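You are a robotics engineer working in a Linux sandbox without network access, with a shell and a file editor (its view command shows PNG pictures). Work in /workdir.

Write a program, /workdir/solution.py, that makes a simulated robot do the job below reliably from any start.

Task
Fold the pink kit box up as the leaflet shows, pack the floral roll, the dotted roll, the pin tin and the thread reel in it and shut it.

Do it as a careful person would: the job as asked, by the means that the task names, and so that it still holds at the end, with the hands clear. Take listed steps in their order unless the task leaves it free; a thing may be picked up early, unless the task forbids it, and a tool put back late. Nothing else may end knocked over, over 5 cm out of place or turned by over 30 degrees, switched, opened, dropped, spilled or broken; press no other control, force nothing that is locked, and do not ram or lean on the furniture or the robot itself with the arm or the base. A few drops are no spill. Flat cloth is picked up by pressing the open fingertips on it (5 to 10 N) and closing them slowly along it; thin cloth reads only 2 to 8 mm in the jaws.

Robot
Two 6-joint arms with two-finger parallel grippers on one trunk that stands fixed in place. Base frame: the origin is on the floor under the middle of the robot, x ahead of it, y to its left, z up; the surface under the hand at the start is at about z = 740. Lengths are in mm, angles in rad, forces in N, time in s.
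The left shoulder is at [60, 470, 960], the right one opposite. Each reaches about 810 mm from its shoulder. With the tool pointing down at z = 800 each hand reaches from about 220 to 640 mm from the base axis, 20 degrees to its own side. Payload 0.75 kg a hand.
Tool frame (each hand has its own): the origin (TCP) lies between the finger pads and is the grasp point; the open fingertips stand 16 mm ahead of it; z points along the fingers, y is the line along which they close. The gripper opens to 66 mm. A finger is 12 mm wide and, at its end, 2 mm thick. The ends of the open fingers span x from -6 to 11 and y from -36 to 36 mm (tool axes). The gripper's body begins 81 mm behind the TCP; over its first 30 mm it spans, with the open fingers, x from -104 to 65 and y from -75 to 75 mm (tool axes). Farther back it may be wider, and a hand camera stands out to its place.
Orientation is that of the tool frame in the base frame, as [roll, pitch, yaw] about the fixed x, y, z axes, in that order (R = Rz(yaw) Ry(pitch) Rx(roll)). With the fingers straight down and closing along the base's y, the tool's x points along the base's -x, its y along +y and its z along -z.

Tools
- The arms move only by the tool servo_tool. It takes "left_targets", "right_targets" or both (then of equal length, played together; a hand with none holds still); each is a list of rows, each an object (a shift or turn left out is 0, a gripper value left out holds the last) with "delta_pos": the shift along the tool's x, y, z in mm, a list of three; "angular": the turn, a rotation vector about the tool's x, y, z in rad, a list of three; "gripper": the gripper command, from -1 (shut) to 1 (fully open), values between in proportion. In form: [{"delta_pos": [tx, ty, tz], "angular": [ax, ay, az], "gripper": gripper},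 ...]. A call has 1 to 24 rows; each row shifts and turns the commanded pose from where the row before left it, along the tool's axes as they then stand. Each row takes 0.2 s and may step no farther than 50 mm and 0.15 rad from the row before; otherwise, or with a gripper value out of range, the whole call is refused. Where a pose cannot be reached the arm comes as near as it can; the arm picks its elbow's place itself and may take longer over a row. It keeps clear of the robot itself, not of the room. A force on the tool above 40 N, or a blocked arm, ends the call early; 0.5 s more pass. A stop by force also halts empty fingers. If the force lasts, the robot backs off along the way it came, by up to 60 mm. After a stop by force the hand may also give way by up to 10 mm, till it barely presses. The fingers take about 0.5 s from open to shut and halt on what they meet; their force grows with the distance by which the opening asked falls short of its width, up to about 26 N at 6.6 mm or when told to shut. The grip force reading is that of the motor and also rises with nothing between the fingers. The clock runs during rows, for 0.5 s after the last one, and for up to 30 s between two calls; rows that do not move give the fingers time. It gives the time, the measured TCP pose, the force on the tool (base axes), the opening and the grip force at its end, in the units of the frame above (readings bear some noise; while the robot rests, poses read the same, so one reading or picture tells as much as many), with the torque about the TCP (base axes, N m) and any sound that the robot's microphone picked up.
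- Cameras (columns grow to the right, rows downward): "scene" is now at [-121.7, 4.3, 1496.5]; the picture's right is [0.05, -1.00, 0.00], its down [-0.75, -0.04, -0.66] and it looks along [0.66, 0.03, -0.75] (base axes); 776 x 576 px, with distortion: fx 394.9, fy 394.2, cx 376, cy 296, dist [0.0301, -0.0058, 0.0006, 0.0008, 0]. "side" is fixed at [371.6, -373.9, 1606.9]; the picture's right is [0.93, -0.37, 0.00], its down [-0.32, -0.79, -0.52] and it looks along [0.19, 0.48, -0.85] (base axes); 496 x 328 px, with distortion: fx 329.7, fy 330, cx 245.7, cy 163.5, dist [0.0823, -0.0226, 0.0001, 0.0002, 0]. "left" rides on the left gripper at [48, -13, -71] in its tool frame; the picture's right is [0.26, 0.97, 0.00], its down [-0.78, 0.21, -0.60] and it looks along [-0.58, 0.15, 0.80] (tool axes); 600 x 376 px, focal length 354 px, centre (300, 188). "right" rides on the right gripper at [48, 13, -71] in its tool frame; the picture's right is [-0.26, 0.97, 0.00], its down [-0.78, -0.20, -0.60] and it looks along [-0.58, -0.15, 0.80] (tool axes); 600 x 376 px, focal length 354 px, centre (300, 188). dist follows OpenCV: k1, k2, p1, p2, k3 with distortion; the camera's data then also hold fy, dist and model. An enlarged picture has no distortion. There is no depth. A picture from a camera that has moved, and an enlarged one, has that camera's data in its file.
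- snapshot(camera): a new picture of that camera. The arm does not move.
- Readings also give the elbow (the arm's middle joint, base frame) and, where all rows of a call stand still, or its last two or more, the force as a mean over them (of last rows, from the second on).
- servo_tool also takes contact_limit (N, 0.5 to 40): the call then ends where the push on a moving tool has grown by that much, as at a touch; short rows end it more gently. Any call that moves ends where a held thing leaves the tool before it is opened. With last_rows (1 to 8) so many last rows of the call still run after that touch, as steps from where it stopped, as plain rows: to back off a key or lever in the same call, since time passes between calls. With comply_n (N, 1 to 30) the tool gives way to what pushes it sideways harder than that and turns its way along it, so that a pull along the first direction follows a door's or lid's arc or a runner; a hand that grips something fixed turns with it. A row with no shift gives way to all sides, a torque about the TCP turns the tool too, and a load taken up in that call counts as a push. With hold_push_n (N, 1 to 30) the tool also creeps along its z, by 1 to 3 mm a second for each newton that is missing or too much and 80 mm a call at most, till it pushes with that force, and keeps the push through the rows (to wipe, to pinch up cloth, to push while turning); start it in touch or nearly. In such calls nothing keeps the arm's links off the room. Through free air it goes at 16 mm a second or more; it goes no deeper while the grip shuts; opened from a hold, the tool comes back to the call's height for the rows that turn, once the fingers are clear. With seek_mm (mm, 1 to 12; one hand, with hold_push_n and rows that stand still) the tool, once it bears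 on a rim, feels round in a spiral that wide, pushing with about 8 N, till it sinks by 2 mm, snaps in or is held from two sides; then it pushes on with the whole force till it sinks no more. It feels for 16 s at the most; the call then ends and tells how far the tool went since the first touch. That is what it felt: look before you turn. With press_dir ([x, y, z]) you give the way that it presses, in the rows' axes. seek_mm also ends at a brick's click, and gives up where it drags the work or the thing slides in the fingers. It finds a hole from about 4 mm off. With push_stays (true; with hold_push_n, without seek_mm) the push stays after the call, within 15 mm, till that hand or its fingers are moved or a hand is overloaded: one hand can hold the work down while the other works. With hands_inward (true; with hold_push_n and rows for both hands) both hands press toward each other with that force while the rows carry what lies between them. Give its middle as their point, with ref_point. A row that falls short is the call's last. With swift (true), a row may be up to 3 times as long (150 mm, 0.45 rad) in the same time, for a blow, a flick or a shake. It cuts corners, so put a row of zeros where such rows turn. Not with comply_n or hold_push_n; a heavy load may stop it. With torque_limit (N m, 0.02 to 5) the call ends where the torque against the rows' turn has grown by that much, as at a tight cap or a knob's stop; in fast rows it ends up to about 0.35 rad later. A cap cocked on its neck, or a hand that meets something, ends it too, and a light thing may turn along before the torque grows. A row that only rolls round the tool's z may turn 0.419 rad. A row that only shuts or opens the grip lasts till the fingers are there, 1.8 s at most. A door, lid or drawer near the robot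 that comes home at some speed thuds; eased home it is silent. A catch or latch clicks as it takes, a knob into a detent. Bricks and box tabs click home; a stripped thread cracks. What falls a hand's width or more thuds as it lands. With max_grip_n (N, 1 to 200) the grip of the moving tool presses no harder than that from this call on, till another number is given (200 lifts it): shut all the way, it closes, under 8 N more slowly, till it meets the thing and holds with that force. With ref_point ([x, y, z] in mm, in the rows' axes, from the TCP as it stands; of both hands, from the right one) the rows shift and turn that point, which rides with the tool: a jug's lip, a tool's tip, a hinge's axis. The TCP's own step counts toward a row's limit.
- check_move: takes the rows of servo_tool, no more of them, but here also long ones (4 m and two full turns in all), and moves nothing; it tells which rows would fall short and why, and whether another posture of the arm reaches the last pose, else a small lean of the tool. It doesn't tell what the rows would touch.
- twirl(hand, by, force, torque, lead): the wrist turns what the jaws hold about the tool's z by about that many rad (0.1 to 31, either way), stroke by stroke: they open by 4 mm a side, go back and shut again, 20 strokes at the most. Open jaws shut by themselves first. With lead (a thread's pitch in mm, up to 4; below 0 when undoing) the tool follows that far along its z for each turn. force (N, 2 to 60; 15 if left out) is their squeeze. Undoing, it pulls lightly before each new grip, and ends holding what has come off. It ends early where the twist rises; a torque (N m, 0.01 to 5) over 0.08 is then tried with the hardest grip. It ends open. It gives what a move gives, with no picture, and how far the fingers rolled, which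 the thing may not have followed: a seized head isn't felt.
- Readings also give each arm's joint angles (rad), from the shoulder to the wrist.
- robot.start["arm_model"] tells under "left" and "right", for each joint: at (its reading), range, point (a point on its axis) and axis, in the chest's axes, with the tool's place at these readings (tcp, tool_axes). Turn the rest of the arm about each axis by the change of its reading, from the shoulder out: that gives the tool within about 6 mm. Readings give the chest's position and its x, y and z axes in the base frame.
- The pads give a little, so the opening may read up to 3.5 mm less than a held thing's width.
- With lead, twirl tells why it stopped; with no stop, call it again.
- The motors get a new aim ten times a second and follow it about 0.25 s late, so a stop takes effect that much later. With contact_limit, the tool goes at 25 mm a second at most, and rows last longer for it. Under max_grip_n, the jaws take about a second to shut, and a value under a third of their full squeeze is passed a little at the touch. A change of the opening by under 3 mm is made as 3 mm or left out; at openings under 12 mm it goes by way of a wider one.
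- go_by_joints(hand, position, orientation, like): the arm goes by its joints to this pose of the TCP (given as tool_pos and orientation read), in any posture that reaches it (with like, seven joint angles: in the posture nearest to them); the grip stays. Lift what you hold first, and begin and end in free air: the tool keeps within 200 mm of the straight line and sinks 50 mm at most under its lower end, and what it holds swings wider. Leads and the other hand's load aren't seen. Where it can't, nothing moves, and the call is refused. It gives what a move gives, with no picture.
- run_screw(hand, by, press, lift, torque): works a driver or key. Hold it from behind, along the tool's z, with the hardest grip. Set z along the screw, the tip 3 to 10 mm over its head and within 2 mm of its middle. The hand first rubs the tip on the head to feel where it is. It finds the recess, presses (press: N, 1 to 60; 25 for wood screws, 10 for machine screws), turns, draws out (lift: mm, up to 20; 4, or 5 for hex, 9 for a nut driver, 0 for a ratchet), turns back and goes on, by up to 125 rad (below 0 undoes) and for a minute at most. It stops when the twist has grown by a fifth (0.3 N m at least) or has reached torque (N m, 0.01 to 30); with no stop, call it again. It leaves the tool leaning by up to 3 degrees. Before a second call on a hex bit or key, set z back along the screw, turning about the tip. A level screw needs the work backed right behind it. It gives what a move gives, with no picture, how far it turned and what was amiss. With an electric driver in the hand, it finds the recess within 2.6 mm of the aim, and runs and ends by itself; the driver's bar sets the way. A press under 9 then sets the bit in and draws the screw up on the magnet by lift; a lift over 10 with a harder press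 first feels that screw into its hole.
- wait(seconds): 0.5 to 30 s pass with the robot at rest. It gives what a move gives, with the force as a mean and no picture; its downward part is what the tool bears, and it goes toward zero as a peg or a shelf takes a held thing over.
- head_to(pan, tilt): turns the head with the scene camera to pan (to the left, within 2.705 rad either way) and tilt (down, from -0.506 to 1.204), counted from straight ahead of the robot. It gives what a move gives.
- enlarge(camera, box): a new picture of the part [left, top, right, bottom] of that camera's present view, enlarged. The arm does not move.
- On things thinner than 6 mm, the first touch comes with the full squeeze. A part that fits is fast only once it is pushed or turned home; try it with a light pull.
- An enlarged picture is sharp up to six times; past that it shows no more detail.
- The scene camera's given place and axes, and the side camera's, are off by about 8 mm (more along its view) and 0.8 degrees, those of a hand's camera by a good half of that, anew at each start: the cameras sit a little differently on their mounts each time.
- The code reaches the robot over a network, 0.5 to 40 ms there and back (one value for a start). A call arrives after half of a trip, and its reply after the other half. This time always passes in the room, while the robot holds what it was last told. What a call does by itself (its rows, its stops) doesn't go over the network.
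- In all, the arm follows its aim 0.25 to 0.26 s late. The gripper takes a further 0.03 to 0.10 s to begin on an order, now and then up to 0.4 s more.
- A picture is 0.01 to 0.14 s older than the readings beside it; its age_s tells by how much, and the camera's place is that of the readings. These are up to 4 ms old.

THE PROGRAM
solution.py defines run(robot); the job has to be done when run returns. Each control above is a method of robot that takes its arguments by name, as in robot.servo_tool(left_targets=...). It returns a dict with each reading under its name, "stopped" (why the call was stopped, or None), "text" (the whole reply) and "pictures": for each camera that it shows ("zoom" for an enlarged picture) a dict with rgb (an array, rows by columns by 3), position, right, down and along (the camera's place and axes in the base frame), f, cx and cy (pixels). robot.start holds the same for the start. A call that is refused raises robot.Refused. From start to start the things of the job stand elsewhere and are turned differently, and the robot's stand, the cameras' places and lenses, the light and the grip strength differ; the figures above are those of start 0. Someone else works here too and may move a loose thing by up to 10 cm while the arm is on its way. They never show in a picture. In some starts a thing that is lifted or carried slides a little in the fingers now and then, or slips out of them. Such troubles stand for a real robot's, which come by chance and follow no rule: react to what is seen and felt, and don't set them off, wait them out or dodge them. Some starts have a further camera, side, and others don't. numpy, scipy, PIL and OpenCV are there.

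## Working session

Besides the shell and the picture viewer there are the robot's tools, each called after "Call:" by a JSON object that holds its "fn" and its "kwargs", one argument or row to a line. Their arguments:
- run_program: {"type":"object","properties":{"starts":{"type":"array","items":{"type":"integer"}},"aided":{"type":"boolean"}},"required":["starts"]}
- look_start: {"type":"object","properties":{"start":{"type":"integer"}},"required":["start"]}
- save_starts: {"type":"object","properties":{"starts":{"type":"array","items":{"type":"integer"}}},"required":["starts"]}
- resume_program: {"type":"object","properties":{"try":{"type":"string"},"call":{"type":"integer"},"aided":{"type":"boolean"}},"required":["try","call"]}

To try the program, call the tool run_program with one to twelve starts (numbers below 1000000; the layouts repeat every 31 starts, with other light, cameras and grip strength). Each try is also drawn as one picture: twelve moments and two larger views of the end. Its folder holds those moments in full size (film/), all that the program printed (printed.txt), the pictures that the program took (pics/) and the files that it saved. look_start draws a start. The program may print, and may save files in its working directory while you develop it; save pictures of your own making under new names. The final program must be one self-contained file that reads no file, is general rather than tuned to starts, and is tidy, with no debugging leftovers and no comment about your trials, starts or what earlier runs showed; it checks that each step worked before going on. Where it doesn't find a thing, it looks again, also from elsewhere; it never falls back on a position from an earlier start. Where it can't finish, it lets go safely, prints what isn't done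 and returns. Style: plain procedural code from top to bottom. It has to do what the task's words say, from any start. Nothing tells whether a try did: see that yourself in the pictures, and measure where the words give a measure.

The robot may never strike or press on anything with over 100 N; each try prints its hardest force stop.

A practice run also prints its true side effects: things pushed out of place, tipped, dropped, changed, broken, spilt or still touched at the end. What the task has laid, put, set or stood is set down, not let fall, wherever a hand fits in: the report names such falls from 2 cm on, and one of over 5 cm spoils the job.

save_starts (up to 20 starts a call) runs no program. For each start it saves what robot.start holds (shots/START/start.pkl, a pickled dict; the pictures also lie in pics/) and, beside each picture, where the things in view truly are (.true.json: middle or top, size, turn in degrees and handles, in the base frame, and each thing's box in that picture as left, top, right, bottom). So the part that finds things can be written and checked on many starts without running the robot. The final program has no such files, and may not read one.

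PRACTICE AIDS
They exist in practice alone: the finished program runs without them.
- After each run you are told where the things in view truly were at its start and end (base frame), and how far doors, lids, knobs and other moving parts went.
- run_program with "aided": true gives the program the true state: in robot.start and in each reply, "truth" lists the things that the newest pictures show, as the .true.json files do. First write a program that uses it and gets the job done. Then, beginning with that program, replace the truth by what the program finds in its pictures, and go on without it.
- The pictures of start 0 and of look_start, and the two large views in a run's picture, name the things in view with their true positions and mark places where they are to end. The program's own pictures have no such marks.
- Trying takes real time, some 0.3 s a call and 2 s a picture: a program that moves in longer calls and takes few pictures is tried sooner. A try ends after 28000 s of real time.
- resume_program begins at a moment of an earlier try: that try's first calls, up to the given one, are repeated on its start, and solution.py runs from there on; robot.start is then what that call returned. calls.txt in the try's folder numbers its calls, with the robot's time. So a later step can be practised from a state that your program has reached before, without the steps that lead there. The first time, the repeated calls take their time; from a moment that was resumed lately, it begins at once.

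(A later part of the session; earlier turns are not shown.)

```bash
cd /workdir/src; ls; cat e_fold.py
```

```text
a_core.py
b_box.py
built.py
c_see.py
ck0_raised.pkl
ck28_raised.pkl
ck_101.pkl
ck_211.pkl
d_things.py
dd.sh
dry.py
e_fold.py
ed.py
f_two.py
g_lid.py
ld.py
log.txt
mk.py
o1.py
o2.py
o3.py
o4.py
o5.py
t1.py
x1.py
x2.py
x3.py
x4.py
x5.py
x6.py
x7.py
x8.py
y_run.py
z_dbg.py
# ---------------------------------------------------------------- folding with one hand

PRESS = 21.         # N with which the inner fingertip holds the card down
TILT = 44.          # how far the hand tips in one stroke, at most


def inner_tip(side, w, t):
    return TIP - [0, side * (w / 2 + (2.5 if t > 0 else 0)), 0]


def stance(side, foot, az, t, w, press=0., pull=0., width=None):
    """The hand stands on its inner fingertip at foot. The other finger is w further out toward az, raised by the tilt t."""
    at = foot - heading(az) * (2.5 if t > 0 else 0)
    return touch(at, down(az - 90 * side, t, az), -press * UP - pull * heading(az), width, inner_tip(side, w, t))


def footing(h, side, az, t):
    """Where the inner fingertip stands."""
    p, R = pose(h)
    return p + R @ inner_tip(side, opening(h), t) + heading(az) * (2.5 if t > 0 else 0)


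def reach_of(name):
    """From a panel's crease to its outer edge; the wall top counts with the inner wall."""
    _, pivot, out, outline = PANELS[name]
    return 50.8 if name == 'wall top' else np.max((np.array(outline) - pivot) @ out)


def choose_foot(h, name, inside, stances, shunned=()):
    """Where along a crease to stand, so far inside it, and on which finger, for a list of tilts and openings."""
    _, (u, v), (du, dv), _ = PANELS[name]
    az, spread, options = azimuth(along(du, dv)), 25 if 'side' in name or 'flap' in name else 11, []
    for k in range(-2, 3):
        foot = spot(u - du * inside + dv * k * spread, v - dv * inside - du * k * spread, CARD)
        for side in (1, -1):
            poses = [stance(side, foot, az, t, w) for t, w in stances]
            cost = strain(h, poses + [raised(poses[-1], 60)]) + abs(k) / 5 + list(shunned).count(k) / 2
            options.append((cost + IMPOSSIBLE * (foot[0] < S.near - 3 and S.near > 255), k, side, foot, az))
    return min(options, key=lambda x: x[0])


def stand_on(h, side, foot, az, t, w):
    """Bring the inner fingertip down on the card; gives where it stands."""
    travel(h, stance(side, foot + 62 * UP, az, t, w), 95, w)
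    go(h, stance(side, foot + 5 * UP, az, t, w), 16, 1)
    trim(h)
    play({h: [stance(side, foot + 2 * UP, az, t, w), stance(side, foot, az, t, w, 6), stance(side, foot, az, t, w, 11)]}, 1)
    S.trim[h][2] = 0
    height = footing(h, side, az, t)[2]
    if height > foot[2] + 8:
        raise Stopped('the fingertip stands too high')
    return np.r_[foot[:2], height]


def grazing_tilt(h, side, foot, az, w):
    """The tilt at which the outer fingertip all but touches the table, felt by standing on that finger."""
    tip, at, R = TIP + [0, side * (w / 2 + 2.5), 0], foot + heading(az) * (w + 2.5), down(az - 90 * side, -6, az)
    play({h: [touch(at + UP, R, tip=tip)] + [touch(at - CARD * UP, R, -f * UP, tip=tip) for f in (6, 11)]}, 1)
    p, R = pose(h)
    tilt = -deg(np.arcsin((foot[2] - (p + R @ tip)[2] - .4) / (w + 2.5)))
    debug('   grazing %.1f' % tilt)  #D
    return np.clip(tilt, -4.5, -.5)


def bear_down(h, side, foot, az, t, w):
    """Load the inner fingertip. Gives the force to ask for, so that the arm reads as it should."""
    play({h: [stance(side, foot, az, t, w, press) for press in (8, PRESS)]}, 2)
    debug('   bears %.0f' % S.r[h + '_force'][2])  #D
    return PRESS + np.clip(PRESS + 7 - S.r[h + '_force'][2], -5, 9)


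def relieved(h, press):
    """The force to ask for from here on: less, where the arm reads more than it should."""
    return press - np.clip(S.r[h + '_force'][2] - PRESS - 7, 0, 8)


def step_off(h, side, foot, az, tries=2):
    """Ease the load, open the jaws, and rise to where the hand's camera looks down along the crease.

    The hand first comes upright on the spot: a tipped fingertip may have dug in, and would take the card along."""
    try:
        play({h: [step(*aimed(h), S.wrench[h] * .4)] * 2})
        t = deg(np.arcsin(aimed(h)[1][:, 2] @ heading(az)))
        foot, S.trim[h] = np.r_[footing(h, side, az, t)[:2], foot[2]], np.zeros(3)
        widths, upright = [opening(h)] * 2 + [*ramp(opening(h), 65.5, 5), 65.5, 65.5], min(t, 5)
        path = [stance(side, foot, az, t, w, 5, 0, before) for before, w in zip(widths, widths[2:])]
        play({h: path}, 1, max_grip_n=200)
        play({h: [stance(side, foot, az, tilt, 65.5, 10) for tilt in ramp(t, upright, 5)]}, 1)
        path = [stance(side, foot + z * UP, az, upright, 65.5) for z in (0, 4, 11, 27, 50)]
        lookouts = [stance(side, foot + 105 * UP - heading(az) * 10, az, tilt, 65.5) for tilt in (8, 20, t)]
        lookout = min(lookouts, key=lambda x: strain(h, [x]) >= IMPOSSIBLE)
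        play({h: path + line(path[-1], lookout, 25)}, 1)
    except Stopped:
        if not tries or aimed(h)[0][2] > TABLE + 45:
            raise
        step_off(h, side, foot, az, tries - 1)


def edge_from_foot(length, d, a, t):
    """A panel's outer edge at the angle a, from the inner fingertip d inside its crease: along the jaws, and up the fingers."""
    a, t = rad(a), rad(t)
    x, z = length * np.cos(a) + 1.5 * np.sin(a) + d, length * np.sin(a) - 1.5 * np.cos(a) - 1.5
    return x * np.cos(t) + z * np.sin(t), z * np.cos(t) - x * np.sin(t)


def stroke(h, name, goal, hold, shunned):
    """Fold a panel further up, to the angle goal at most.

    One fingertip holds the card down inside the crease. The other finger bites on the panel's edge and lifts it as
    the hand tips. A panel that is steep enough is then pushed on by the jaws till it lies against that finger."""
    length, a = reach_of(name), max(0, S.ang[name])
    steep = a > 36 and goal > 112
    top = min(TILT, goal - 93) if steep else TILT
    d = min(58.5 - length * np.cos(rad(a)), 14 if a < 20 else 22)
    w = edge_from_foot(length, d, a, -3)[0]
    wide = min(65.5, w + 6)
    level = -2.2 if a < 6 else -1.7
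    def lift(d):
        angles, depth = np.arange(0, 135, .5), edge_from_foot(length, d, a, level)[1]
        way = [(t, angles[np.argmin(abs(edge_from_foot(length, d, angles, t)[1] - depth) + 99 * (angles > t + 75))])
               for t in ramp(level + 2, top, 3.5)]
        return [(t, edge_from_foot(length, d, x, t)[0]) for k, (t, x) in enumerate(way) if k < 6 or x <= goal]
    cost, k, side, foot, az = choose_foot(h, name, d, [(level, wide)] + lift(d)[::-4][::-1], shunned)
    debug('stroke', name, 'from %.0f goal %.0f cost %.1f at %d' % (a, goal, cost, k))  #D
    shunned.append(k)
    if cost >= IMPOSSIBLE:
        raise Stopped('the %s is out of reach' % name)
    foot = stand_on(h, side, foot, az, 0 if a < 3 else level, wide)
    try:
        if a < 3:
            level = grazing_tilt(h, side, foot, az, wide)
        press = bear_down(h, side, foot, az, level, wide)
        at = lambda t, w, width=None: stance(side, foot, az, t, w, press, 5 if a < 12 else 3, width)
        play({h: [at(level, wide), at(level, w, w - 5)]}, 4, max_grip_n=7)
        show(h, 'bite %.1f' % w, side, foot, az)  #D
        d += np.clip(opening(h) - w, -4, 3)
        way, press = lift(d), relieved(h, press)
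        if a < 12:
            w = min(opening(h), w + 3)
            play({h: [at(level + t, w, w - 9) for t in (0, 0, .4, .8, 1.3, 2)]}, 1, max_grip_n=14)
            play({h: [at(t, w) for t, w in way[:5]]})
            show(h, 'lift', side, foot, az)  #D
            if S.r[h + '_gripper_force'] > 3:
                press = relieved(h, press)
                play({h: [at(t, w, w - 10) for t, w in way[5:]]}, 1, max_grip_n=11)
        else:
            if steep:
                way += [(top, w) for w in ramp(way[-1][1], edge_from_foot(length, d, top + 84, top)[0], 2)]
            play({h: [at(t, w, max(12, w - 7)) for t, w in way]}, 1, max_grip_n=10)
        show(h, 'top %.1f' % way[-1][1], side, foot, az)  #D
        if hold and (steep or S.r[h + '_gripper_force'] > 3):
            call('wait', seconds=hold)
        peek(name)  #D
    finally:
        step_off(h, side, foot, az)


def fold_over(h, name, goal, hold, shunned):
    """Fold a steep panel right over. The inner fingertip stands beyond its reach; the outer one leads it down."""
    length, a = reach_of(name), S.ang[name]
    d = min(length + 5, 61 - length * np.cos(rad(a)))
    arc = [(d + 28 * np.cos(x) + 1.5 * np.sin(x), 28 * np.sin(x) - 1.5 * np.cos(x) - 2.5) for x in rad(ramp(72, goal, 6))]
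    way = through([(0, 65), (azimuth(arc[0]), min(65, np.hypot(*arc[0]) + max(0, 85 - a) / 4))], [5, 4])
    way += [(azimuth(tip), np.hypot(*tip)) for tip in arc[1:]]
    cost, k, side, foot, az = choose_foot(h, name, d, way[::3], shunned)
    debug('fold over', name, 'from %.0f goal %.0f cost %.1f at %d' % (a, goal, cost, k))  #D
    shunned.append(k)
    if cost >= IMPOSSIBLE:
        raise Stopped('the %s is out of reach' % name)
    foot = stand_on(h, side, foot, az, 0, 65.5)
    try:
        press = bear_down(h, side, foot, az, 0, 65.5)
        at = lambda t, w, width=None: stance(side, foot, az, t, w, press, 0, width)
        play({h: [at(t, w, w - 2) for t, w in way]}, 2, max_grip_n=200)
        show(h, 'over', side, foot, az)  #D
        call('wait', seconds=hold)
        peek(name)  #D
        press = relieved(h, press) * .7
        play({h: [at(t, w, w) for t, w in way[:np.argmax([t for t, _ in way]) - 1:-2]]})
    finally:
        step_off(h, side, foot, az)


def raise_panel(name, least, best):
    """Work a side, a wing or the flap up with the left hand till it stays at the angle least or more; best is the aim."""
    shunned, done = [], True
    for _ in range(12):
        a = S.ang[name]
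        if a >= least:
            return
        if name not in SIDES:
            bring_to_station(20 if done else 9)
        goal = best / S.keep
        if 'wing' in name and a >= 47:
            goal = min(goal, 172)
            done = attempt(fold_over, 'left', name, goal, 10, shunned)
        else:
            goal = min(goal, TILT + 93)
            done = attempt(stroke, 'left', name, goal + 14 * ('flap' in name), 10 * (a > 36 and 'flap' not in name), shunned)
        look({name: (max(0, a - 12), min(130, a + 70))}, ['left'])
        if S.ang[name] > a + 10:
            shunned.clear()
        if done and a > 36 and S.ang[name] > max(a + 10, 62) and 'flap' not in name:
            S.keep = np.clip(S.ang[name] / goal, .5, .85)
    if S.ang[name] < least - 8:
        raise Unfinished('the %s would not stay up' % name)


# ---------------------------------------------------------------- sliding the box

def side_grip(name, v, r, lean, flip, angle=None, box=None):
    """The jaws across a raised side, r from its crease; the fingers lean along the wall."""
    F, t = placed(name, {name: angle or S.ang[name]}, box)
    s = PANELS[name][2][0]
    z, y = F @ [-s * np.cos(rad(lean)), np.sin(rad(lean)), 0], flip * F[:, 2]
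    return touch(t + F @ [s * (101.5 + r), v, 0], np.stack([np.cross(y, z), y, z], 1))


def grip_card(h, above, goal):
    """Come down round a standing panel and shut the jaws on it."""
    travel(h, above, width=36)
    go(h, goal, 14, 1)
    trim(h)
    jaws(h, 0, 4, max_grip_n=200)
    debug('   card %.1f' % opening(h), pose(h)[0] - aimed(h)[0])  #D
    if not .7 < opening(h) < 7:
        raise Stopped('no card between the fingers')


def slides(station):
    """Ways for the box to a station, as lists of places: straight, first away from the robot, or turning where there is room."""
    start, middle = S.box, lambda yaw: rz(yaw)[:2, :2] @ [0, 63]
    for turn in {-start[2], -start[2] + 2 * np.pi * np.sign(start[2]) * (abs(start[2]) > 2.4)}:
        goal = np.r_[station, start[2] + turn]
        yield 0, [start, goal]
        for out in (25, 50, 75):
            yield 0, [start, start + [out, 0, 0], goal]
        for at in np.mgrid[320:481:40, 120:401:40].reshape(2, -1).T:
            spin = [np.r_[at - middle(yaw), yaw] for yaw in np.linspace(start[2], goal[2], 7)]
            yield 0, [start] + spin + [goal]
            if abs(turn) > .7:
                yield 1500, [start] + spin[:4]


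def under_plate(sides, angle, box=None):
    """How far these sides, raised to an angle, would reach under the robot's plate with their ears, and jam there."""
    corners = [x for name, x in zip(NAMES, outlines(dict.fromkeys(sides, angle), box)) if set(sides) & set(lineage(name))]
    return PLATE_X + 8 - np.min(np.vstack(corners)[:, 0])


def slide_is_clear(boxes):
    """Whether the box stays on the table and off the things and the leaflet."""
    things = np.vstack([solid(name, place, [.5], 1.25) for name, place in S.things.items()])
    flat, (front, right, left) = np.vstack([x[3] for x in PANELS.values()]), S.leaflet
    risks, lying = [], [k for k, name in enumerate(NAMES, 1) if sum(map(S.ang.get, lineage(name))) < 85]
    for box in boxes:
        x, y = (flat @ rz(box[2])[:2, :2].T + box[:2]).T
        touched = np.isin(panel_at(((things - [*box[:2], 0]) @ rz(box[2]))[:, :2]), lying)
        risks.append([touched.sum(), np.max((x - front + 15) * (y > right) * (y < left)), S.near + 45 - x.mean(), S.near + 30 - box[0]])
    return np.all(risks <= np.maximum(risks[0], 0))


def towing(grip, boxes, r=24):
    """The left hand's poses as it holds a side, sets that nearly upright, and takes the box through some places."""
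    name, v, lean, flip = grip
    upright = max(S.ang[name], 80)
    angles = np.arange(S.ang[name] + 8, upright - 2, 6)
    return [side_grip(name, v, r, lean, flip, *x) for x in [(a, boxes[0]) for a in angles] + [(upright, box) for box in boxes]]


def slide_box(station, shunned):
    """Take a raised side by its faces and slide the box toward a station."""
    ways = sorted(((extra + norm(np.diff(way, axis=0) * [1, 1, 60]).sum(), way) for extra, way in slides(station)), key=lambda x: x[0])
    sides, options = [name for name in SIDES if S.ang[name] > 55], []
    grips = [(name, v, lean, flip) for name in sides for v in (0, 45, -45) for lean in (0, -20) for flip in (1, -1)]
    if not sides:
        return raise_panel(max(SIDES, key=S.ang.get), 68, 86)
    for length, way in ways:
        boxes = through(way, [20, 20, .075])
        if len(options) < 12 and slide_is_clear(boxes):
            length += 40 * max(0, *(under_plate(sides, 80, box) for box in boxes[len(boxes) // 6::2]))
            costs = [(strain('left', towing(grip, boxes[:-1:4] + boxes[-1:])) + abs(grip[1]) / 90 - grip[2] / 30, grip) for grip in grips]
            possible = [(cost + length / 200 + shunned.count(grip[0]), grip, boxes) for cost, grip in costs if cost < IMPOSSIBLE]
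            options += sorted(possible, key=lambda x: x[0])[:1]
    if not options:
        raise Unfinished('there is no way to slide the box to where both hands reach it')
    cost, grip, boxes = min(options, key=lambda x: x[0])
    debug('slide cost %.1f' % cost, grip, len(boxes), boxes[len(boxes) // 2], boxes[-1])  #D
    shunned.append(grip[0])
    path = towing(grip, boxes)
    grip_card('left', towing(grip, boxes, 62)[0], path[0])
    try:
        play({'left': path}, 2)
    finally:
        p, R = aimed('left')
        S.box = boxes[np.argmin([norm(x[0] - p) + 50 * norm(logv(R.T @ x[1])) for x in path[-len(boxes):]])]
    jaws('left', 45)
    play({'left': [towing(grip, boxes, r)[-1] for r in (35, 55, 85, 120)]}, 1)


def bring_to_station(slack, aside=0):
    """See that the box lies square to the robot where both hands reach it, or so far to the left, with the table clear."""
    station, shunned = S.station + [0, aside], []
    for allowed in slack + np.array([0, 0, 1, 2, 4, 6, 8, 10]):
        S.box[2] = wrap(S.box[2])
        if norm(S.box[:2] - station) < allowed and abs(S.box[2]) < rad(allowed / 3):
            return
        clear_station()
        if attempt(slide_box, station, shunned):
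            shunned.clear()
        look({name: (20, 104) for name in SIDES if name in S.bent and S.ang[name] > 20}, ['left'])
        park()
    raise Unfinished('the box could not be brought to where both hands reach it')


def fold_sides():
    """Raise the side that is easier to reach, then the other; the box can be slid by a raised side."""
    S.station = np.array([np.clip(S.near + 102, 400, 408), 60.])
    def effort(name):
        cost, _, _, foot, _ = choose_foot('left', name, 14, [(-3, 65), (20, 55), (TILT, 50)])
        return cost + abs(norm(foot[:2] - shoulder('left')[:2]) - 380) / 100 + np.clip(under_plate([name], 50) / 3, 0, 6)
    for _ in range(4):
        for name in sorted(SIDES, key=effort):
            if S.ang[name] < 68 and effort(name) > 3.2 and max(S.ang[side] for side in SIDES) > 55:
                bring_to_station(30, 170)
            raise_panel(name, 68, 86)
            checkpoint('side%d' % (1 + (min(S.ang[side] for side in SIDES) > 55)))  #D
        clear_station()
        bring_to_station(9)
        if min(S.ang[name] for name in SIDES) > 64:
            return
    raise Unfinished('the sides would not stay up')
```

```bash
cd /workdir/src; cat x8.py; cat a_core.py
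```

```text
def angle_now(name):
    c = project(S.scene, spot(*PANELS[name][1])); 
    call('enlarge', camera='scene', box=[int(c[0] - 30), int(c[1] - 22), int(c[0] + 30), int(c[1] + 22)])
    return G.truth[name]['now']

def trial(name, deeper=0, squeeze=14, extra=0, pull=5, over=9, slow=1, look_at=0):
    h = 'left'; length, a = reach_of(name), 0
    d = min(58.5 - length, 14); w = edge_from_foot(length, d, a, -3)[0]; wide = min(65.5, w + 6)
    cost, k, side, foot, az = choose_foot(h, name, d, [(-2.2, wide), (20, 55), (44, 50)])
    foot = stand_on(h, side, foot, az, 0, wide)
    level = grazing_tilt(h, side, foot, az, wide) - deeper
    press = bear_down(h, side, foot, az, level, wide) + extra
    at = lambda t, w, width=None: stance(side, foot, az, t, w, press, pull, width)
    try:
        play({h: [at(level, wide), at(level, w, w - 5)]}, 4, max_grip_n=7)
        show(h, 'bite', side, foot, az)
        if look_at: call('snapshot', camera='left')
        w = min(opening(h), w + 3)
        if look_at:
            for t in (0, .4, .8, 1.3, 2, 3, 4):
                play({h: [at(level + t, w, w - over)] * 2}, 0, max_grip_n=squeeze)
                show(h, 'step %.1f a=%.1f' % (t, angle_now(name)), side, foot, az)
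                call('snapshot', camera='left')
        else:
            play({h: [at(level + t, w, w - over) for t in (0, 0, .4, .8, 1.3, 2) for _ in range(slow)]}, 1, max_grip_n=squeeze)
            show(h, 'two a=%.1f' % angle_now(name), side, foot, az)
        play({h: [at(t, w) for t in (3.3, 6.8)]})
        show(h, 'lift a=%.1f' % angle_now(name), side, foot, az)
    finally:
        step_off(h, side, foot, az)
    look({name: (0, 30)}, ['left'])

def run(robot):
    restore(robot)
    for v in VARIANTS:
        debug('TRIAL', v)
        try: trial(NAME, **v)
        except Stopped as e: debug('stopped', e); back_off()
NAME = 'right side'; RECORD = 0
VARIANTS = [dict(), dict(look_at=1), dict(deeper=.5), dict(deeper=-.5), dict(squeeze=22), dict(pull=10), dict(pull=0), dict(squeeze=22, extra=5), dict(deeper=1)]
"""Fold the pink kit box, pack the four things in it and shut it.

Lengths are in mm and forces in N. Joint angles and the box's yaw are in rad, all other angles in degrees.
The box's own axes are u (along its front) and v (from its front to its back)."""
import re
from types import SimpleNamespace

import cv2
import numpy as np
from scipy import ndimage as ndi
from scipy.linalg import block_diag
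from scipy.optimize import least_squares
from scipy.spatial.transform import Rotation

rad, deg = np.radians, np.degrees
S = SimpleNamespace()       # what is known of the robot and the room


class Unfinished(Exception):
    """A step of the job could not be done."""


class Stopped(Exception):
    """A motion did not go as planned."""


# ---------------------------------------------------------------- geometry

UP = np.array([0., 0., 1.])
TABLE = 740.


def rotv(w):
    return cv2.Rodrigues(np.asarray(w, float))[0]


def logv(R):
    return Rotation.from_matrix(R).as_rotvec()


def ry(a):
    c, s = np.cos(a), np.sin(a)
    return np.array([[c, 0, s], [0, 1, 0], [-s, 0, c]])


def rz(a):
    c, s = np.cos(a), np.sin(a)
    return np.array([[c, -s, 0], [s, c, 0], [0, 0, 1]])


def wrap(a):
    return (a + np.pi) % (2 * np.pi) - np.pi


def norm(v):
    return np.linalg.norm(v, axis=-1)


def heading(az):
    return np.array([np.cos(rad(az)), np.sin(rad(az)), 0])


def azimuth(v):
    return deg(np.arctan2(v[1], v[0]))


def down(yaw, tilt=0., toward=0.):
    """Fingers down, closing along the azimuth yaw + 90, then tipped to point toward an azimuth."""
    return rotv(rad(tilt) * heading(toward - 90)) @ rz(rad(yaw)) @ np.diag([-1., 1, -1])


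def ramp(a, b, pace):
    return np.linspace(a, b, int(abs(b - a) / pace) + 2)[1:]


def through(points, pace):
    """Fill in a list of parameter rows; pace is the largest change per row for each parameter."""
    points = np.array(points, float)
    rows = [points[0]]
        n = int(np.max(abs(b - a)[:len(pace)] / pace)) + 1
        rows += [a + (b - a) * k / n for k in range(1, n + 1)]
    return rows


# ---------------------------------------------------------------- the arms

HANDS = ('left', 'right')
SIGN = {'left': 1, 'right': -1}
UPPER, FORE, HAND, CRANK = 305.94, 300.0, 199.8, 0.1974
LIMITS = np.array([[-3.05, 3.05], [-1.81, 1.22], [0.035, 3.10], [-3.05, 3.05], [-1.83, 2.19], [-3.05, 3.05]])
GAIN = np.array([85, 250, 220, 45, 70, 20.])        # joint stiffness, N m / rad
PLATE_X, PLATE_Z = 180., 860.                       # front edge of the plate that carries the arms
TIP = np.array([2.5, 0, 16.])                       # between the fingertips, in the tool frame
NO_FORCE = np.zeros(6)
IMPOSSIBLE = 10.                                    # a cost from here on rules a choice out
HULL = np.array([[15, 76, -74], [-15, 76, -74], [15, -76, -74], [-15, -76, -74], [0, 76, -99], [0, -76, -99], [62, 0, -82],
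                 [-105, 21, -115], [-105, -21, -115], [-80, 0, -96], [30, 0, -200], [-30, 0, -200], [0, 30, -200], [0, -30, -200]])
PALM = np.array([[0, 55, -87, 27], [0, -55, -87, 27], [0, 0, -87, 30], [50, 0, -82, 22], [-82, 0, -117, 36], [-40, 0, -115, 30],
                 [0, 0, -120, 48], [0, 0, -165, 45], [0, 0, -205, 45]])

# The calibration vector: per hand six joint offsets and its camera's shift and turn, then those of the scene camera.
FIRST = {'left': 0, 'right': 12, 'scene': 24}
DOUBT = np.r_[([.03] * 6 + [3.5, 3.5, 8] + [.006] * 3) * 2, 6, 6, 12, [.01] * 3]


def other(h):
    return 'left' if h == 'right' else 'right'


def shoulder(h):
    return np.array([60., 470. * SIGN[h], 960.])


def offset(h):
    return S.cal[FIRST[h]:FIRST[h] + 6]


def links(h, q):
    """Tool position and rotation, elbow and wrist for the joint angles q."""
    F = rz(q[0]) @ ry(q[1] + q[2])
    R = F @ rz(q[3]) @ ry(q[4]) @ rz(q[5])
    elbow = shoulder(h) + UPPER * (rz(q[0]) @ ry(q[1] + CRANK))[:, 2]
    wrist = elbow + FORE * F[:, 2]
    return wrist + HAND * R[:, 2], R, elbow, wrist


def fk(h, q):
    return links(h, q)[:2]


def jacobian(h, q):
    p, R, e, w = links(h, q)
    s, A = shoulder(h), rz(q[0])
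    F = A @ ry(q[1] + q[2])
    axes = np.array([UP, A[:, 1], A[:, 1], F[:, 2], (F @ rz(q[3]))[:, 1], R[:, 2]])
    return np.c_[np.cross(axes, p - np.array([s, s, e, w, w, w])), axes].T


def ik(h, p, R, seed=None):
    """Joint angles for a pose: nearest to the seed, or with the wrist unwound."""
    d = p - HAND * R[:, 2] - shoulder(h)
    waist = np.arctan2(d[1], d[0])
    bend = np.arccos(np.clip((d @ d - UPPER ** 2 - FORE ** 2) / (2 * UPPER * FORE), -1, 0.995))
    lift = np.arctan2(np.hypot(d[0], d[1]), d[2]) - np.arctan2(FORE * np.sin(bend), UPPER + FORE * np.cos(bend))
    M = (rz(waist) @ ry(lift + bend)).T @ R
    w = np.array([np.arctan2(M[1, 2], M[0, 2]), np.arccos(np.clip(M[2, 2], -1, 1)), np.arctan2(M[2, 1], -M[2, 0])])
    if seed is not None:
        both = [seed[3:] + wrap(x - seed[3:]) for x in (w, w * [1, -1, 1] + [np.pi, 0, np.pi])]
        w = min(both, key=lambda x: np.abs(x - seed[3:]).sum())
    return np.r_[waist, lift - CRANK, bend + CRANK, w]


def strain(h, poses):
    """How awkward a run of poses is for an arm; impossible where it is out of reach or meets the plate or the leaflet."""
    q, worst = None, 0.
    front, right, left = S.leaflet
    for p, R in (x[:2] for x in poses):
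        q = ik(h, p, R, q)
        reach = norm(p - HAND * R[:, 2] - shoulder(h))
        x, y, z = (p + HULL @ R.T).T
        inside = max(np.minimum(PLATE_X - x, PLATE_Z + 15 - z).max(), np.min([x - front, y - right, left - y], 0).max(), reach - 597)
        beyond = max(np.max(LIMITS[:, 0] + .05 - q), np.max(q - LIMITS[:, 1] + .05), .12 - q[4], inside / 100)
        awkward = abs(q[5]) + max(0, reach - 560) / 20 + 5 * max(0, .3 - q[4], q[1] - LIMITS[1, 1] + .2)
        worst = max(worst, IMPOSSIBLE + beyond if beyond > 0 else awkward)
    return worst


def balls(h, q, width=0., fingers_only=False):
    """An arm as a set of balls: middle and radius."""
    p, R, e, w = links(h, q)
    hand = [[TIP[0], side * (width / 2 + 1 + .22 * s), TIP[2] - s, 7 + .33 * s] for s in (3, 13, 25, 40, 58) for side in (1, -1)]
    hand = np.array(hand) if fingers_only else np.vstack([hand, PALM])
    arm = [np.r_[a + (b - a) * t, 42] for a, b in ((w, e), (e, shoulder(h))) for t in np.linspace(.15, 1, 7) if not fingers_only]
    return np.vstack([np.c_[p + hand[:, :3] @ R.T, hand[:, 3]]] + arm)


def gap(h, poses):
    """The least room that a run of poses leaves to the other arm."""
    theirs = balls(other(h), S.aim[other(h)] + offset(other(h)), opening(other(h)))
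    mine = np.vstack([balls(h, ik(h, *x[:2])) for x in poses])
    return np.min(norm(mine[:, None, :3] - theirs[:, :3]) - mine[:, 3:] - theirs[:, 3])


def joints(h):
    """The six joint readings, made to agree with the finer reading of the tool's position."""
    s = -SIGN[h]
    q = np.array(S.r[h + '_joint angles'])[[0, 1, 3, 4, 5, 6]] * [s, 1, 1, s, 1, s]
    return q + np.linalg.pinv(jacobian(h, q)[:3]) @ (S.r[h + '_tool_pos'] - fk(h, q)[0])


def pose(h):
    """Where the tool is."""
    return fk(h, joints(h) + offset(h))


def aimed(h):
    """Where the tool was last meant to be."""
    return fk(h, S.aim[h] + offset(h))


def opening(h):
    return S.r[h + '_opening']


def lead(h, q, way, wrench):
    """How far the command must run ahead of soft joints, for friction, sag and a wanted wrench."""
    (p, R, e, w), J, s = links(h, q), jacobian(h, q), shoulder(h)
    pivots, sag = np.array([s, s, e, w, w, w]), np.zeros(6)
    for last, mass, at in ((1, .8, s + (e - s) * .65), (3, .9, (e + w) / 2), (5, .75, p + R @ [-15, 0, -115])):
        sag[:last + 1] += np.sum(J[3:].T * np.cross(at - pivots, [0, 0, -9.81e-3 * mass]), 1)[:last + 1]
    friction = way * ([5, 4, 7.5, 2.5, 1.8, 4.3] + abs(sag) * [0, 1.15, .2, 0, 0, 0])
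    return (friction - sag * [0, 2.6, 3.4, 10, 12, 0] + [0, 0, 0, 0, 2, 0] + J.T @ wrench / GAIN) / 1000


# ---------------------------------------------------------------- motion

def call(name, **arguments):
    try:
        reply = getattr(S.robot, name)(**arguments)
    except S.robot.Refused as refusal:
        debug('REFUSED', name, refusal)  #D
        raise Stopped(str(refusal))
    listen(name, reply)  #D
    if 'left_tool_pos' in reply:
        S.r = reply
    S.clicks += str(reply.get('heard')).count('click')
    return reply


def take_over(hands=HANDS):
    """Plan on from where the arms are, and make that their own commanded pose."""
    for h in hands:
        S.aim[h], S.cmd[h] = joints(h), joints(h)
        S.way[h], S.wrench[h], S.trim[h] = np.zeros(6), NO_FORCE, np.zeros(3)
        S.adrift.discard(h)
    for h in hands:
        q = S.aim[h] + lead(h, S.aim[h], S.way[h], NO_FORCE)
        p, R = fk(h, q)
        try:
            call('go_by_joints', hand=h, position=p.tolist(), orientation=Rotation.from_matrix(R).as_euler('xyz').tolist(),
                 like=list(S.r[h + '_joint angles']))
            S.cmd[h] = q
        except Stopped:
            pass


def step(p, R, wrench=NO_FORCE, width=None):
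    """One row of a path: a tool pose, the wrench that the tool is to exert there, and the jaws' opening."""
    return np.asarray(p, float), R, wrench, width


def touch(at, R, force=(0, 0, 0), width=None, tip=TIP):
    """The step that has a point of the tool at a place, exerting a force."""
    return step(at - R @ tip, R, np.r_[force, np.cross(R @ tip, force)], width)


def command(h, row):
    """The joint angles to command for a step."""
    p, R, wrench, _ = row
    q = ik(h, p, R, S.aim[h] + offset(h)) - offset(h)
    change = q - S.aim[h]
    if wrench.any():
        load = np.clip(jacobian(h, q).T @ wrench / 2000, -1, 1)
        S.way[h] = np.clip(load + change / .002, np.maximum(load, 0) - 1, np.minimum(load, 0) + 1)
    else:
        S.way[h] = np.clip(S.way[h] + change / 4e-4, -1, 1)
    S.aim[h], S.wrench[h] = q, wrench
    q = ik(h, p + S.trim[h], R, q + offset(h)) - offset(h)
    return q + lead(h, q, S.way[h], wrench)


def rows_for(paths, still):
    """The rows of servo_tool for a path of one hand or both, and the step that each row belongs to."""
    rows, steps = {h: [] for h in paths}, []
    for i in range(max(map(len, paths.values())) + still):
        wanted = {h: path[min(i, len(path) - 1)] for h, path in paths.items()}
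        moves, parts = {}, 1
        for h in paths:
            before, S.cmd[h] = S.cmd[h], command(h, wanted[h])
            (p0, R0), (p1, R1) = fk(h, before), fk(h, S.cmd[h])
            d, w = moves[h] = R0.T @ (p1 - p0), logv(R0.T @ R1)
            parts = max(parts, int(max(norm(d) / 49, norm(w) / .147, abs(S.cmd[h] - before).max() / .22)) + 1)
        steps += [i] * parts
        for h, (d, w) in moves.items():
            for k in range(parts):
                rows[h].append({'delta_pos': (rotv(-w * k / parts) @ d / parts).tolist(), 'angular': (w / parts).tolist()})
            if wanted[h][3] is not None:
                rows[h][-parts]['gripper'] = float(np.clip(wanted[h][3] / 33 - 1, -1, 1))
    return rows, steps


def play(paths, still=0, resumes=4, **options):
    """Run a path for one hand or both. Card that comes away from between the fingers is no reason to stop."""
    audit(paths)  #D
    loaded = any(S.wrench[h].any() for h in paths) or S.adrift & set(paths)
    rows, steps = rows_for(paths, still)
    for i in range(0, len(steps), 24):
        reply = call('servo_tool', **{h + '_targets': rows[h][i:i + 24] for h in rows}, **options)
        why = reply['stopped']
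        if 'out of reach' in reply['text']:
            S.adrift |= set(rows)
            why = why or ('the arm fell short' if i + 24 < len(steps) - still else None)
        if not why:
            continue
        debug('STOP', why)  #D
        rest, trims = {h: [step(*aimed(h), S.wrench[h])] for h in HANDS}, dict(S.trim)
        take_over()
        row = re.search(r'row (\d+)', why)
        if 'held thing' not in why or S.carrying or not row or not resumes:
            raise Stopped(why)
        done = steps[min(i + int(row[1]), len(steps) - 1)]
        rest.update({h: path[min(done, len(path) - 1):] for h, path in paths.items()})
        S.trim = trims
        return play(rest, still, resumes - 1, **options)
    for h in rows:
        (p, R), (p1, R1) = pose(h), aimed(h)
        if norm(p1 - p) > (12 if h in S.adrift and not loaded and not S.wrench[h].any() else 40) or norm(logv(R.T @ R1)) > .25:
            debug('ASTRAY', h, p, p1)  #D
            take_over()
            raise Stopped('the arm did not follow')


def line(a, b, pace=35., wrench=NO_FORCE):
    w = logv(a[1].T @ b[1])
    n = int(max(norm(b[0] - a[0]) / pace, norm(w) / .12)) + 1
    return [step(a[0] + (b[0] - a[0]) * t, a[1] @ rotv(w * t), wrench) for t in np.arange(1, n + 1) / n]


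def go(h, goal, pace=35., still=0):
    play({h: line(aimed(h), goal, pace)}, still)


def jaws(h, width, still=2, **options):
    play({h: [step(*aimed(h), S.wrench[h], width)]}, still, **options)


def route(h, goal, height, width, overhang=(0, 0, 0)):
    """A path up to a free height, across with the wrist unwinding, and down to the goal.

    overhang is how far a held thing sticks out either way, in the tool frame; the path rises where its end would dip."""
    here, (p, R) = aimed(h), goal[:2]
    a, b = np.r_[here[0][:2], max(TABLE + height, here[0][2])], np.r_[p[:2], max(TABLE + height, p[2])]
    qa, qb = ik(h, a, here[1], S.aim[h] + offset(h)), ik(h, b, R)
    n = int(max(norm(b - a) / 42, norm((qb - qa)[3:]) / .135)) + 1
    turning = [(a + (b - a) * t, fk(h, qa + (qb - qa) * t)[1]) for t in np.arange(1, n + 1) / n]
    across = [step(at + abs(axes[2] @ overhang) * UP, axes, width=width) for at, axes in turning]
    return line(here, (a, here[1])) + across + line((b, R), (p, R), 30)


def travel(h, goal, height=110., width=None, still=0, overhang=(0, 0, 0)):
    take_over(S.adrift & {h})
    S.trim[h] = np.zeros(3)
    play({h: route(h, goal, height, width, overhang)}, still)


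def trim(h):
    """Take up what the tool lacks of its aim in free air."""
    S.trim[h] = S.trim[h] + np.clip(aimed(h)[0] - pose(h)[0], -6, 6)


def raised(goal, rise):
    return goal[0] + rise * UP, goal[1]


def lift_off(h, rise=80, width=None):
    """Take the load off, open the jaws if told, and rise."""
    p, R = aimed(h)
    unload = [step(p, R, S.wrench[h] * k) for k in (.6, .3, 0)] + [step(p, R, width=width)] * (3 if width else 0)
    play({h: unload + line((p, R), (p + rise * UP, R), 20)})


def back_off():
    """After a stop: each hand that is down at the work lets go and draws back."""
    S.carrying = False
    for h in HANDS:
        for _ in range(3):
            try:
                p, R = aimed(h)
                if p[2] < TABLE + 100:
                    play({h: [step(p, R, width=min(66, opening(h) + 18))]}, 2, max_grip_n=200)
                    go(h, (p - 25 * R[:, 2], R), 10)
                    go(h, (np.r_[(p - 25 * R[:, 2])[:2], TABLE + 125], R), 15)
                break
            except Stopped:
                pass


def attempt(action, *arguments):
    """Make a move, and back off if it is stopped. Tells whether it ran through."""
    try:
        action(*arguments)
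        return True
    except Stopped:
        debug('FAILED', action.__name__, sys.exc_info()[1])  #D
        back_off()
        return False


def park(*hands, height=110.):
    """Put hands aside, out of each other's way and out of the scene camera's view."""
    take_over(S.adrift & set(hands or HANDS))
    goals = {h: (np.array([310., 440. if h == 'left' else -330., 930.]), down(0)) for h in hands or HANDS}
    paths = {h: route(h, goal, height, 66) for h, goal in goals.items() if norm(aimed(h)[0] - goal[0]) > 15}
    for h in paths:
        S.trim[h] = np.zeros(3)
    if paths:
        play(paths)
```

```bash
cd /workdir; ls -d tries/083* runs/083* 2>/dev/null | head -3; cat lg.sh; cat s.sh; cat src/z_dbg.py
```

```text
runs/083_start195
runs/083_start205
runs/083_start206
#!/bin/sh
# lg.sh RUN START FROM_PATTERN [N]
grep -v -e shares -e ' lift |' -e bears -e 'TEXT.*stopped in' /workdir/runs/$1_start$2/log.txt | sed -n "/$3/,\$p" | head -${4:-60} | sed -E '/peek/ s/(Lbe|Rbe|Lfe|Rfe|Lside|Rside)=(8[4-9]|9[0-5]) ?//g' | cut -c1-190
#!/bin/sh
# s.sh RUN : compact trouble summary
for d in /workdir/runs/$1_start*; do
  echo "## $(basename $d) $(head -c 110 $d/printed.txt | head -1)"
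  grep '^==' $d/log.txt | grep -E 'survey|fold_sides|fold_ears|fold_front|fold_wings|pack|shut' | sed -E 's/== (fold_)?([a-z_]+) done: call [0-9]+, clock ([0-9]+).*/\2 \3/' | tr '\n' ' '; echo
  grep -n -e '^STOP' -e '^FAILED' -e ASTRAY -e REFUSED -e 'LOOK FAILED' -e Traceback -e Error $d/log.txt | grep -v -e 'held thing' -e 'FAILED.*stopped in' | sed -E 's/the force on the tool passed its limit at//; s/\(the readings.*//' | cut -c1-100 | head -${2:-8}
done
import pickle, time, sys
np.set_printoptions(precision=1, suppress=True, linewidth=180)
G = SimpleNamespace(calls=0, truth={}, looks=0, said={}, t0=time.time(), dry=False)
def debug(*a):
    with open('log.txt', 'a') as f: print(*a, file=f)
def listen(name, r):
    G.calls += 1
    if r.get('truth') and r.get('pictures'):
        if name == 'enlarge': G.truth = {}
        G.truth.update({t['name'].replace('pink kit box ', ''): t for t in r['truth']})
    if r.get('heard'): debug('  HEARD', r['heard'])
    for l in r.get('text', '').splitlines():
        key = re.sub(r'[-0-9.]+', '', l)[:60]
        if not re.match(r'(left|right)(_| joints)|clock|chest|head|heard', l) and name in ('servo_tool', 'go_by_joints') and G.said.setdefault(key, 0) < 2:
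            G.said[key] += 1; debug('  TEXT c%d' % G.calls, l[:230])
def audit(paths): pass
def short(k): return k.replace('left ', 'L').replace('right ', 'R').replace('front ear', 'fe').replace('back ear', 'be').replace('lid wing', 'wg').replace('inner wall', 'inner').replace('front wall', 'front').replace('back wall', 'back').replace('wall top', 'top').replace('lid flap', 'flap')
def compare(moved):
    T = G.truth; b = T.get('pink kit box')
    s = 'c%d t%.0f box %.0f %.0f %.1f' % (G.calls, S.r.get('clock', 0), *S.box[:2], deg(S.box[2]))
    if b: s += ' (%+.0f %+.0f %+.0f)' % (*(S.box[:2] - b['centre'][:2]), deg(wrap(S.box[2] - rad(b['yaw']))))
    for k in NAMES:
        t = T.get(k, {}).get('now'); bad = bool(t is not None and abs(t - S.ang[k]) > 3)
        if k in moved or bad: s += ' %s=%.0f' % (short(k), S.ang[k]) + ('' if t is None else '(%.0f%s)' % (t, '!' * bad))
    debug('  ' + s)
def state(): return {k: v for k, v in vars(S).items() if k not in ('robot', 'r', 'scene')}
def slim(v):
    return SimpleNamespace(**{k: (x.astype('f2') if k in ('red', 'blue', 'light', 'flush', 'pink') else x) for k, x in vars(v).items()})
def record(views, moved, reaches):
    G.looks += 1
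    if RECORD: pickle.dump(dict(S=state(), views=[slim(v) for v in views], moved=moved, reaches=reaches, truth=G.truth), open('look%03d_%d.pkl' % (G.looks, G.calls), 'wb'))
def keep(name, view): pickle.dump(dict(S=state(), view=slim(view), truth=G.truth), open('%s_%d.pkl' % (name, G.calls), 'wb'))
def checkpoint(name):
    d = state(); d['scene'] = SimpleNamespace(**{k: x for k, x in vars(S.scene).items() if np.size(x) < 1000}); d['calls'] = G.calls; d['clock'] = S.r.get('clock', 0)
    pickle.dump(d, open('ck_%s.pkl' % name, 'wb'))
    debug('== %s done: call %d, clock %.0f, real %.0f |' % (name, G.calls, S.r.get('clock', 0), time.time() - G.t0), ' '.join('%s=%.0f' % (short(k), a) for k, a in S.ang.items() if abs(a) > 1))
BLOBS = []
def restore(robot):
    import base64, zlib
    ds = [pickle.loads(zlib.decompress(base64.b64decode(b))) for b in BLOBS]
    d = min(ds, key=lambda d: abs(d['clock'] - robot.start.get('clock', d['clock'])))
    G.calls = d.pop('calls'); d.setdefault('adrift', set()); vars(S).update(d); S.robot = robot; S.r = robot.start
    if 'left_tool_pos' not in S.r: call('wait', seconds=.5)
RECORD = 1
PEEK = 1
def true_thing(name, x):
    t = G.truth.get(name)
    return '(%+.0f %+.0f %+.0f z%.0f tilt %s)' % (*(x[:2] - t['centre'][:2]), (x[2] - t['yaw']) % 180 - 90, t['centre'][2], t['tilt']) if t else ''
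def boxed(p): return (p - spot(0, 0)) @ rz(S.box[2])
def show(h, tag, side, foot, az):
    p, R = pose(h); out = heading(az); t = deg(np.arcsin(R[:, 2] @ out)); I = footing(h, side, az, t) - foot; f = -np.array(S.r[h + '_force'])
    debug('   %s | t%.1f w%.1f g%.0f l%.0f z%.0f I(%.1f %.1f) foot %.1f' % (tag, t, opening(h), S.r[h + '_gripper_force'], -f @ out, -f[2], I @ out, I[2], foot[2] - 743))
def peek(name):
    if not PEEK or not S.robot.start.get('truth'): return
    F, t = placed(name); c = t + F[:, :2] @ PANELS[name][1]
    px = project(S.scene, c); a = 95 * S.scene.focal[0] / norm(c - S.scene.p)
    call('enlarge', camera='scene', box=[int(max(0, px[0] - 1.35 * a)), int(max(0, px[1] - a)), int(px[0] + 1.35 * a), int(px[1] + a)])
    debug('     peek c%d' % G.calls, ' '.join('%s=%.0f' % (short(k), t['now']) for k, t in sorted(G.truth.items()) if abs(t.get('now', 0)) > .9))
def note(h, tag):
    p, R = pose(h); debug('   %s w%.1f g%.0f F' % (tag, opening(h), S.r[h + '_gripper_force']), np.array(S.r[h + '_force']), 'off', p - aimed(h)[0], 'tip', boxed(p + R @ TIP))
    peek('wall top' if S.ang['lid flap'] < 20 else 'lid flap')
def guarded(f):
    def g(robot):
        import traceback
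        try: f(robot)
        except Exception: debug(traceback.format_exc()[-900:]); print('CRASH')
    return g
```

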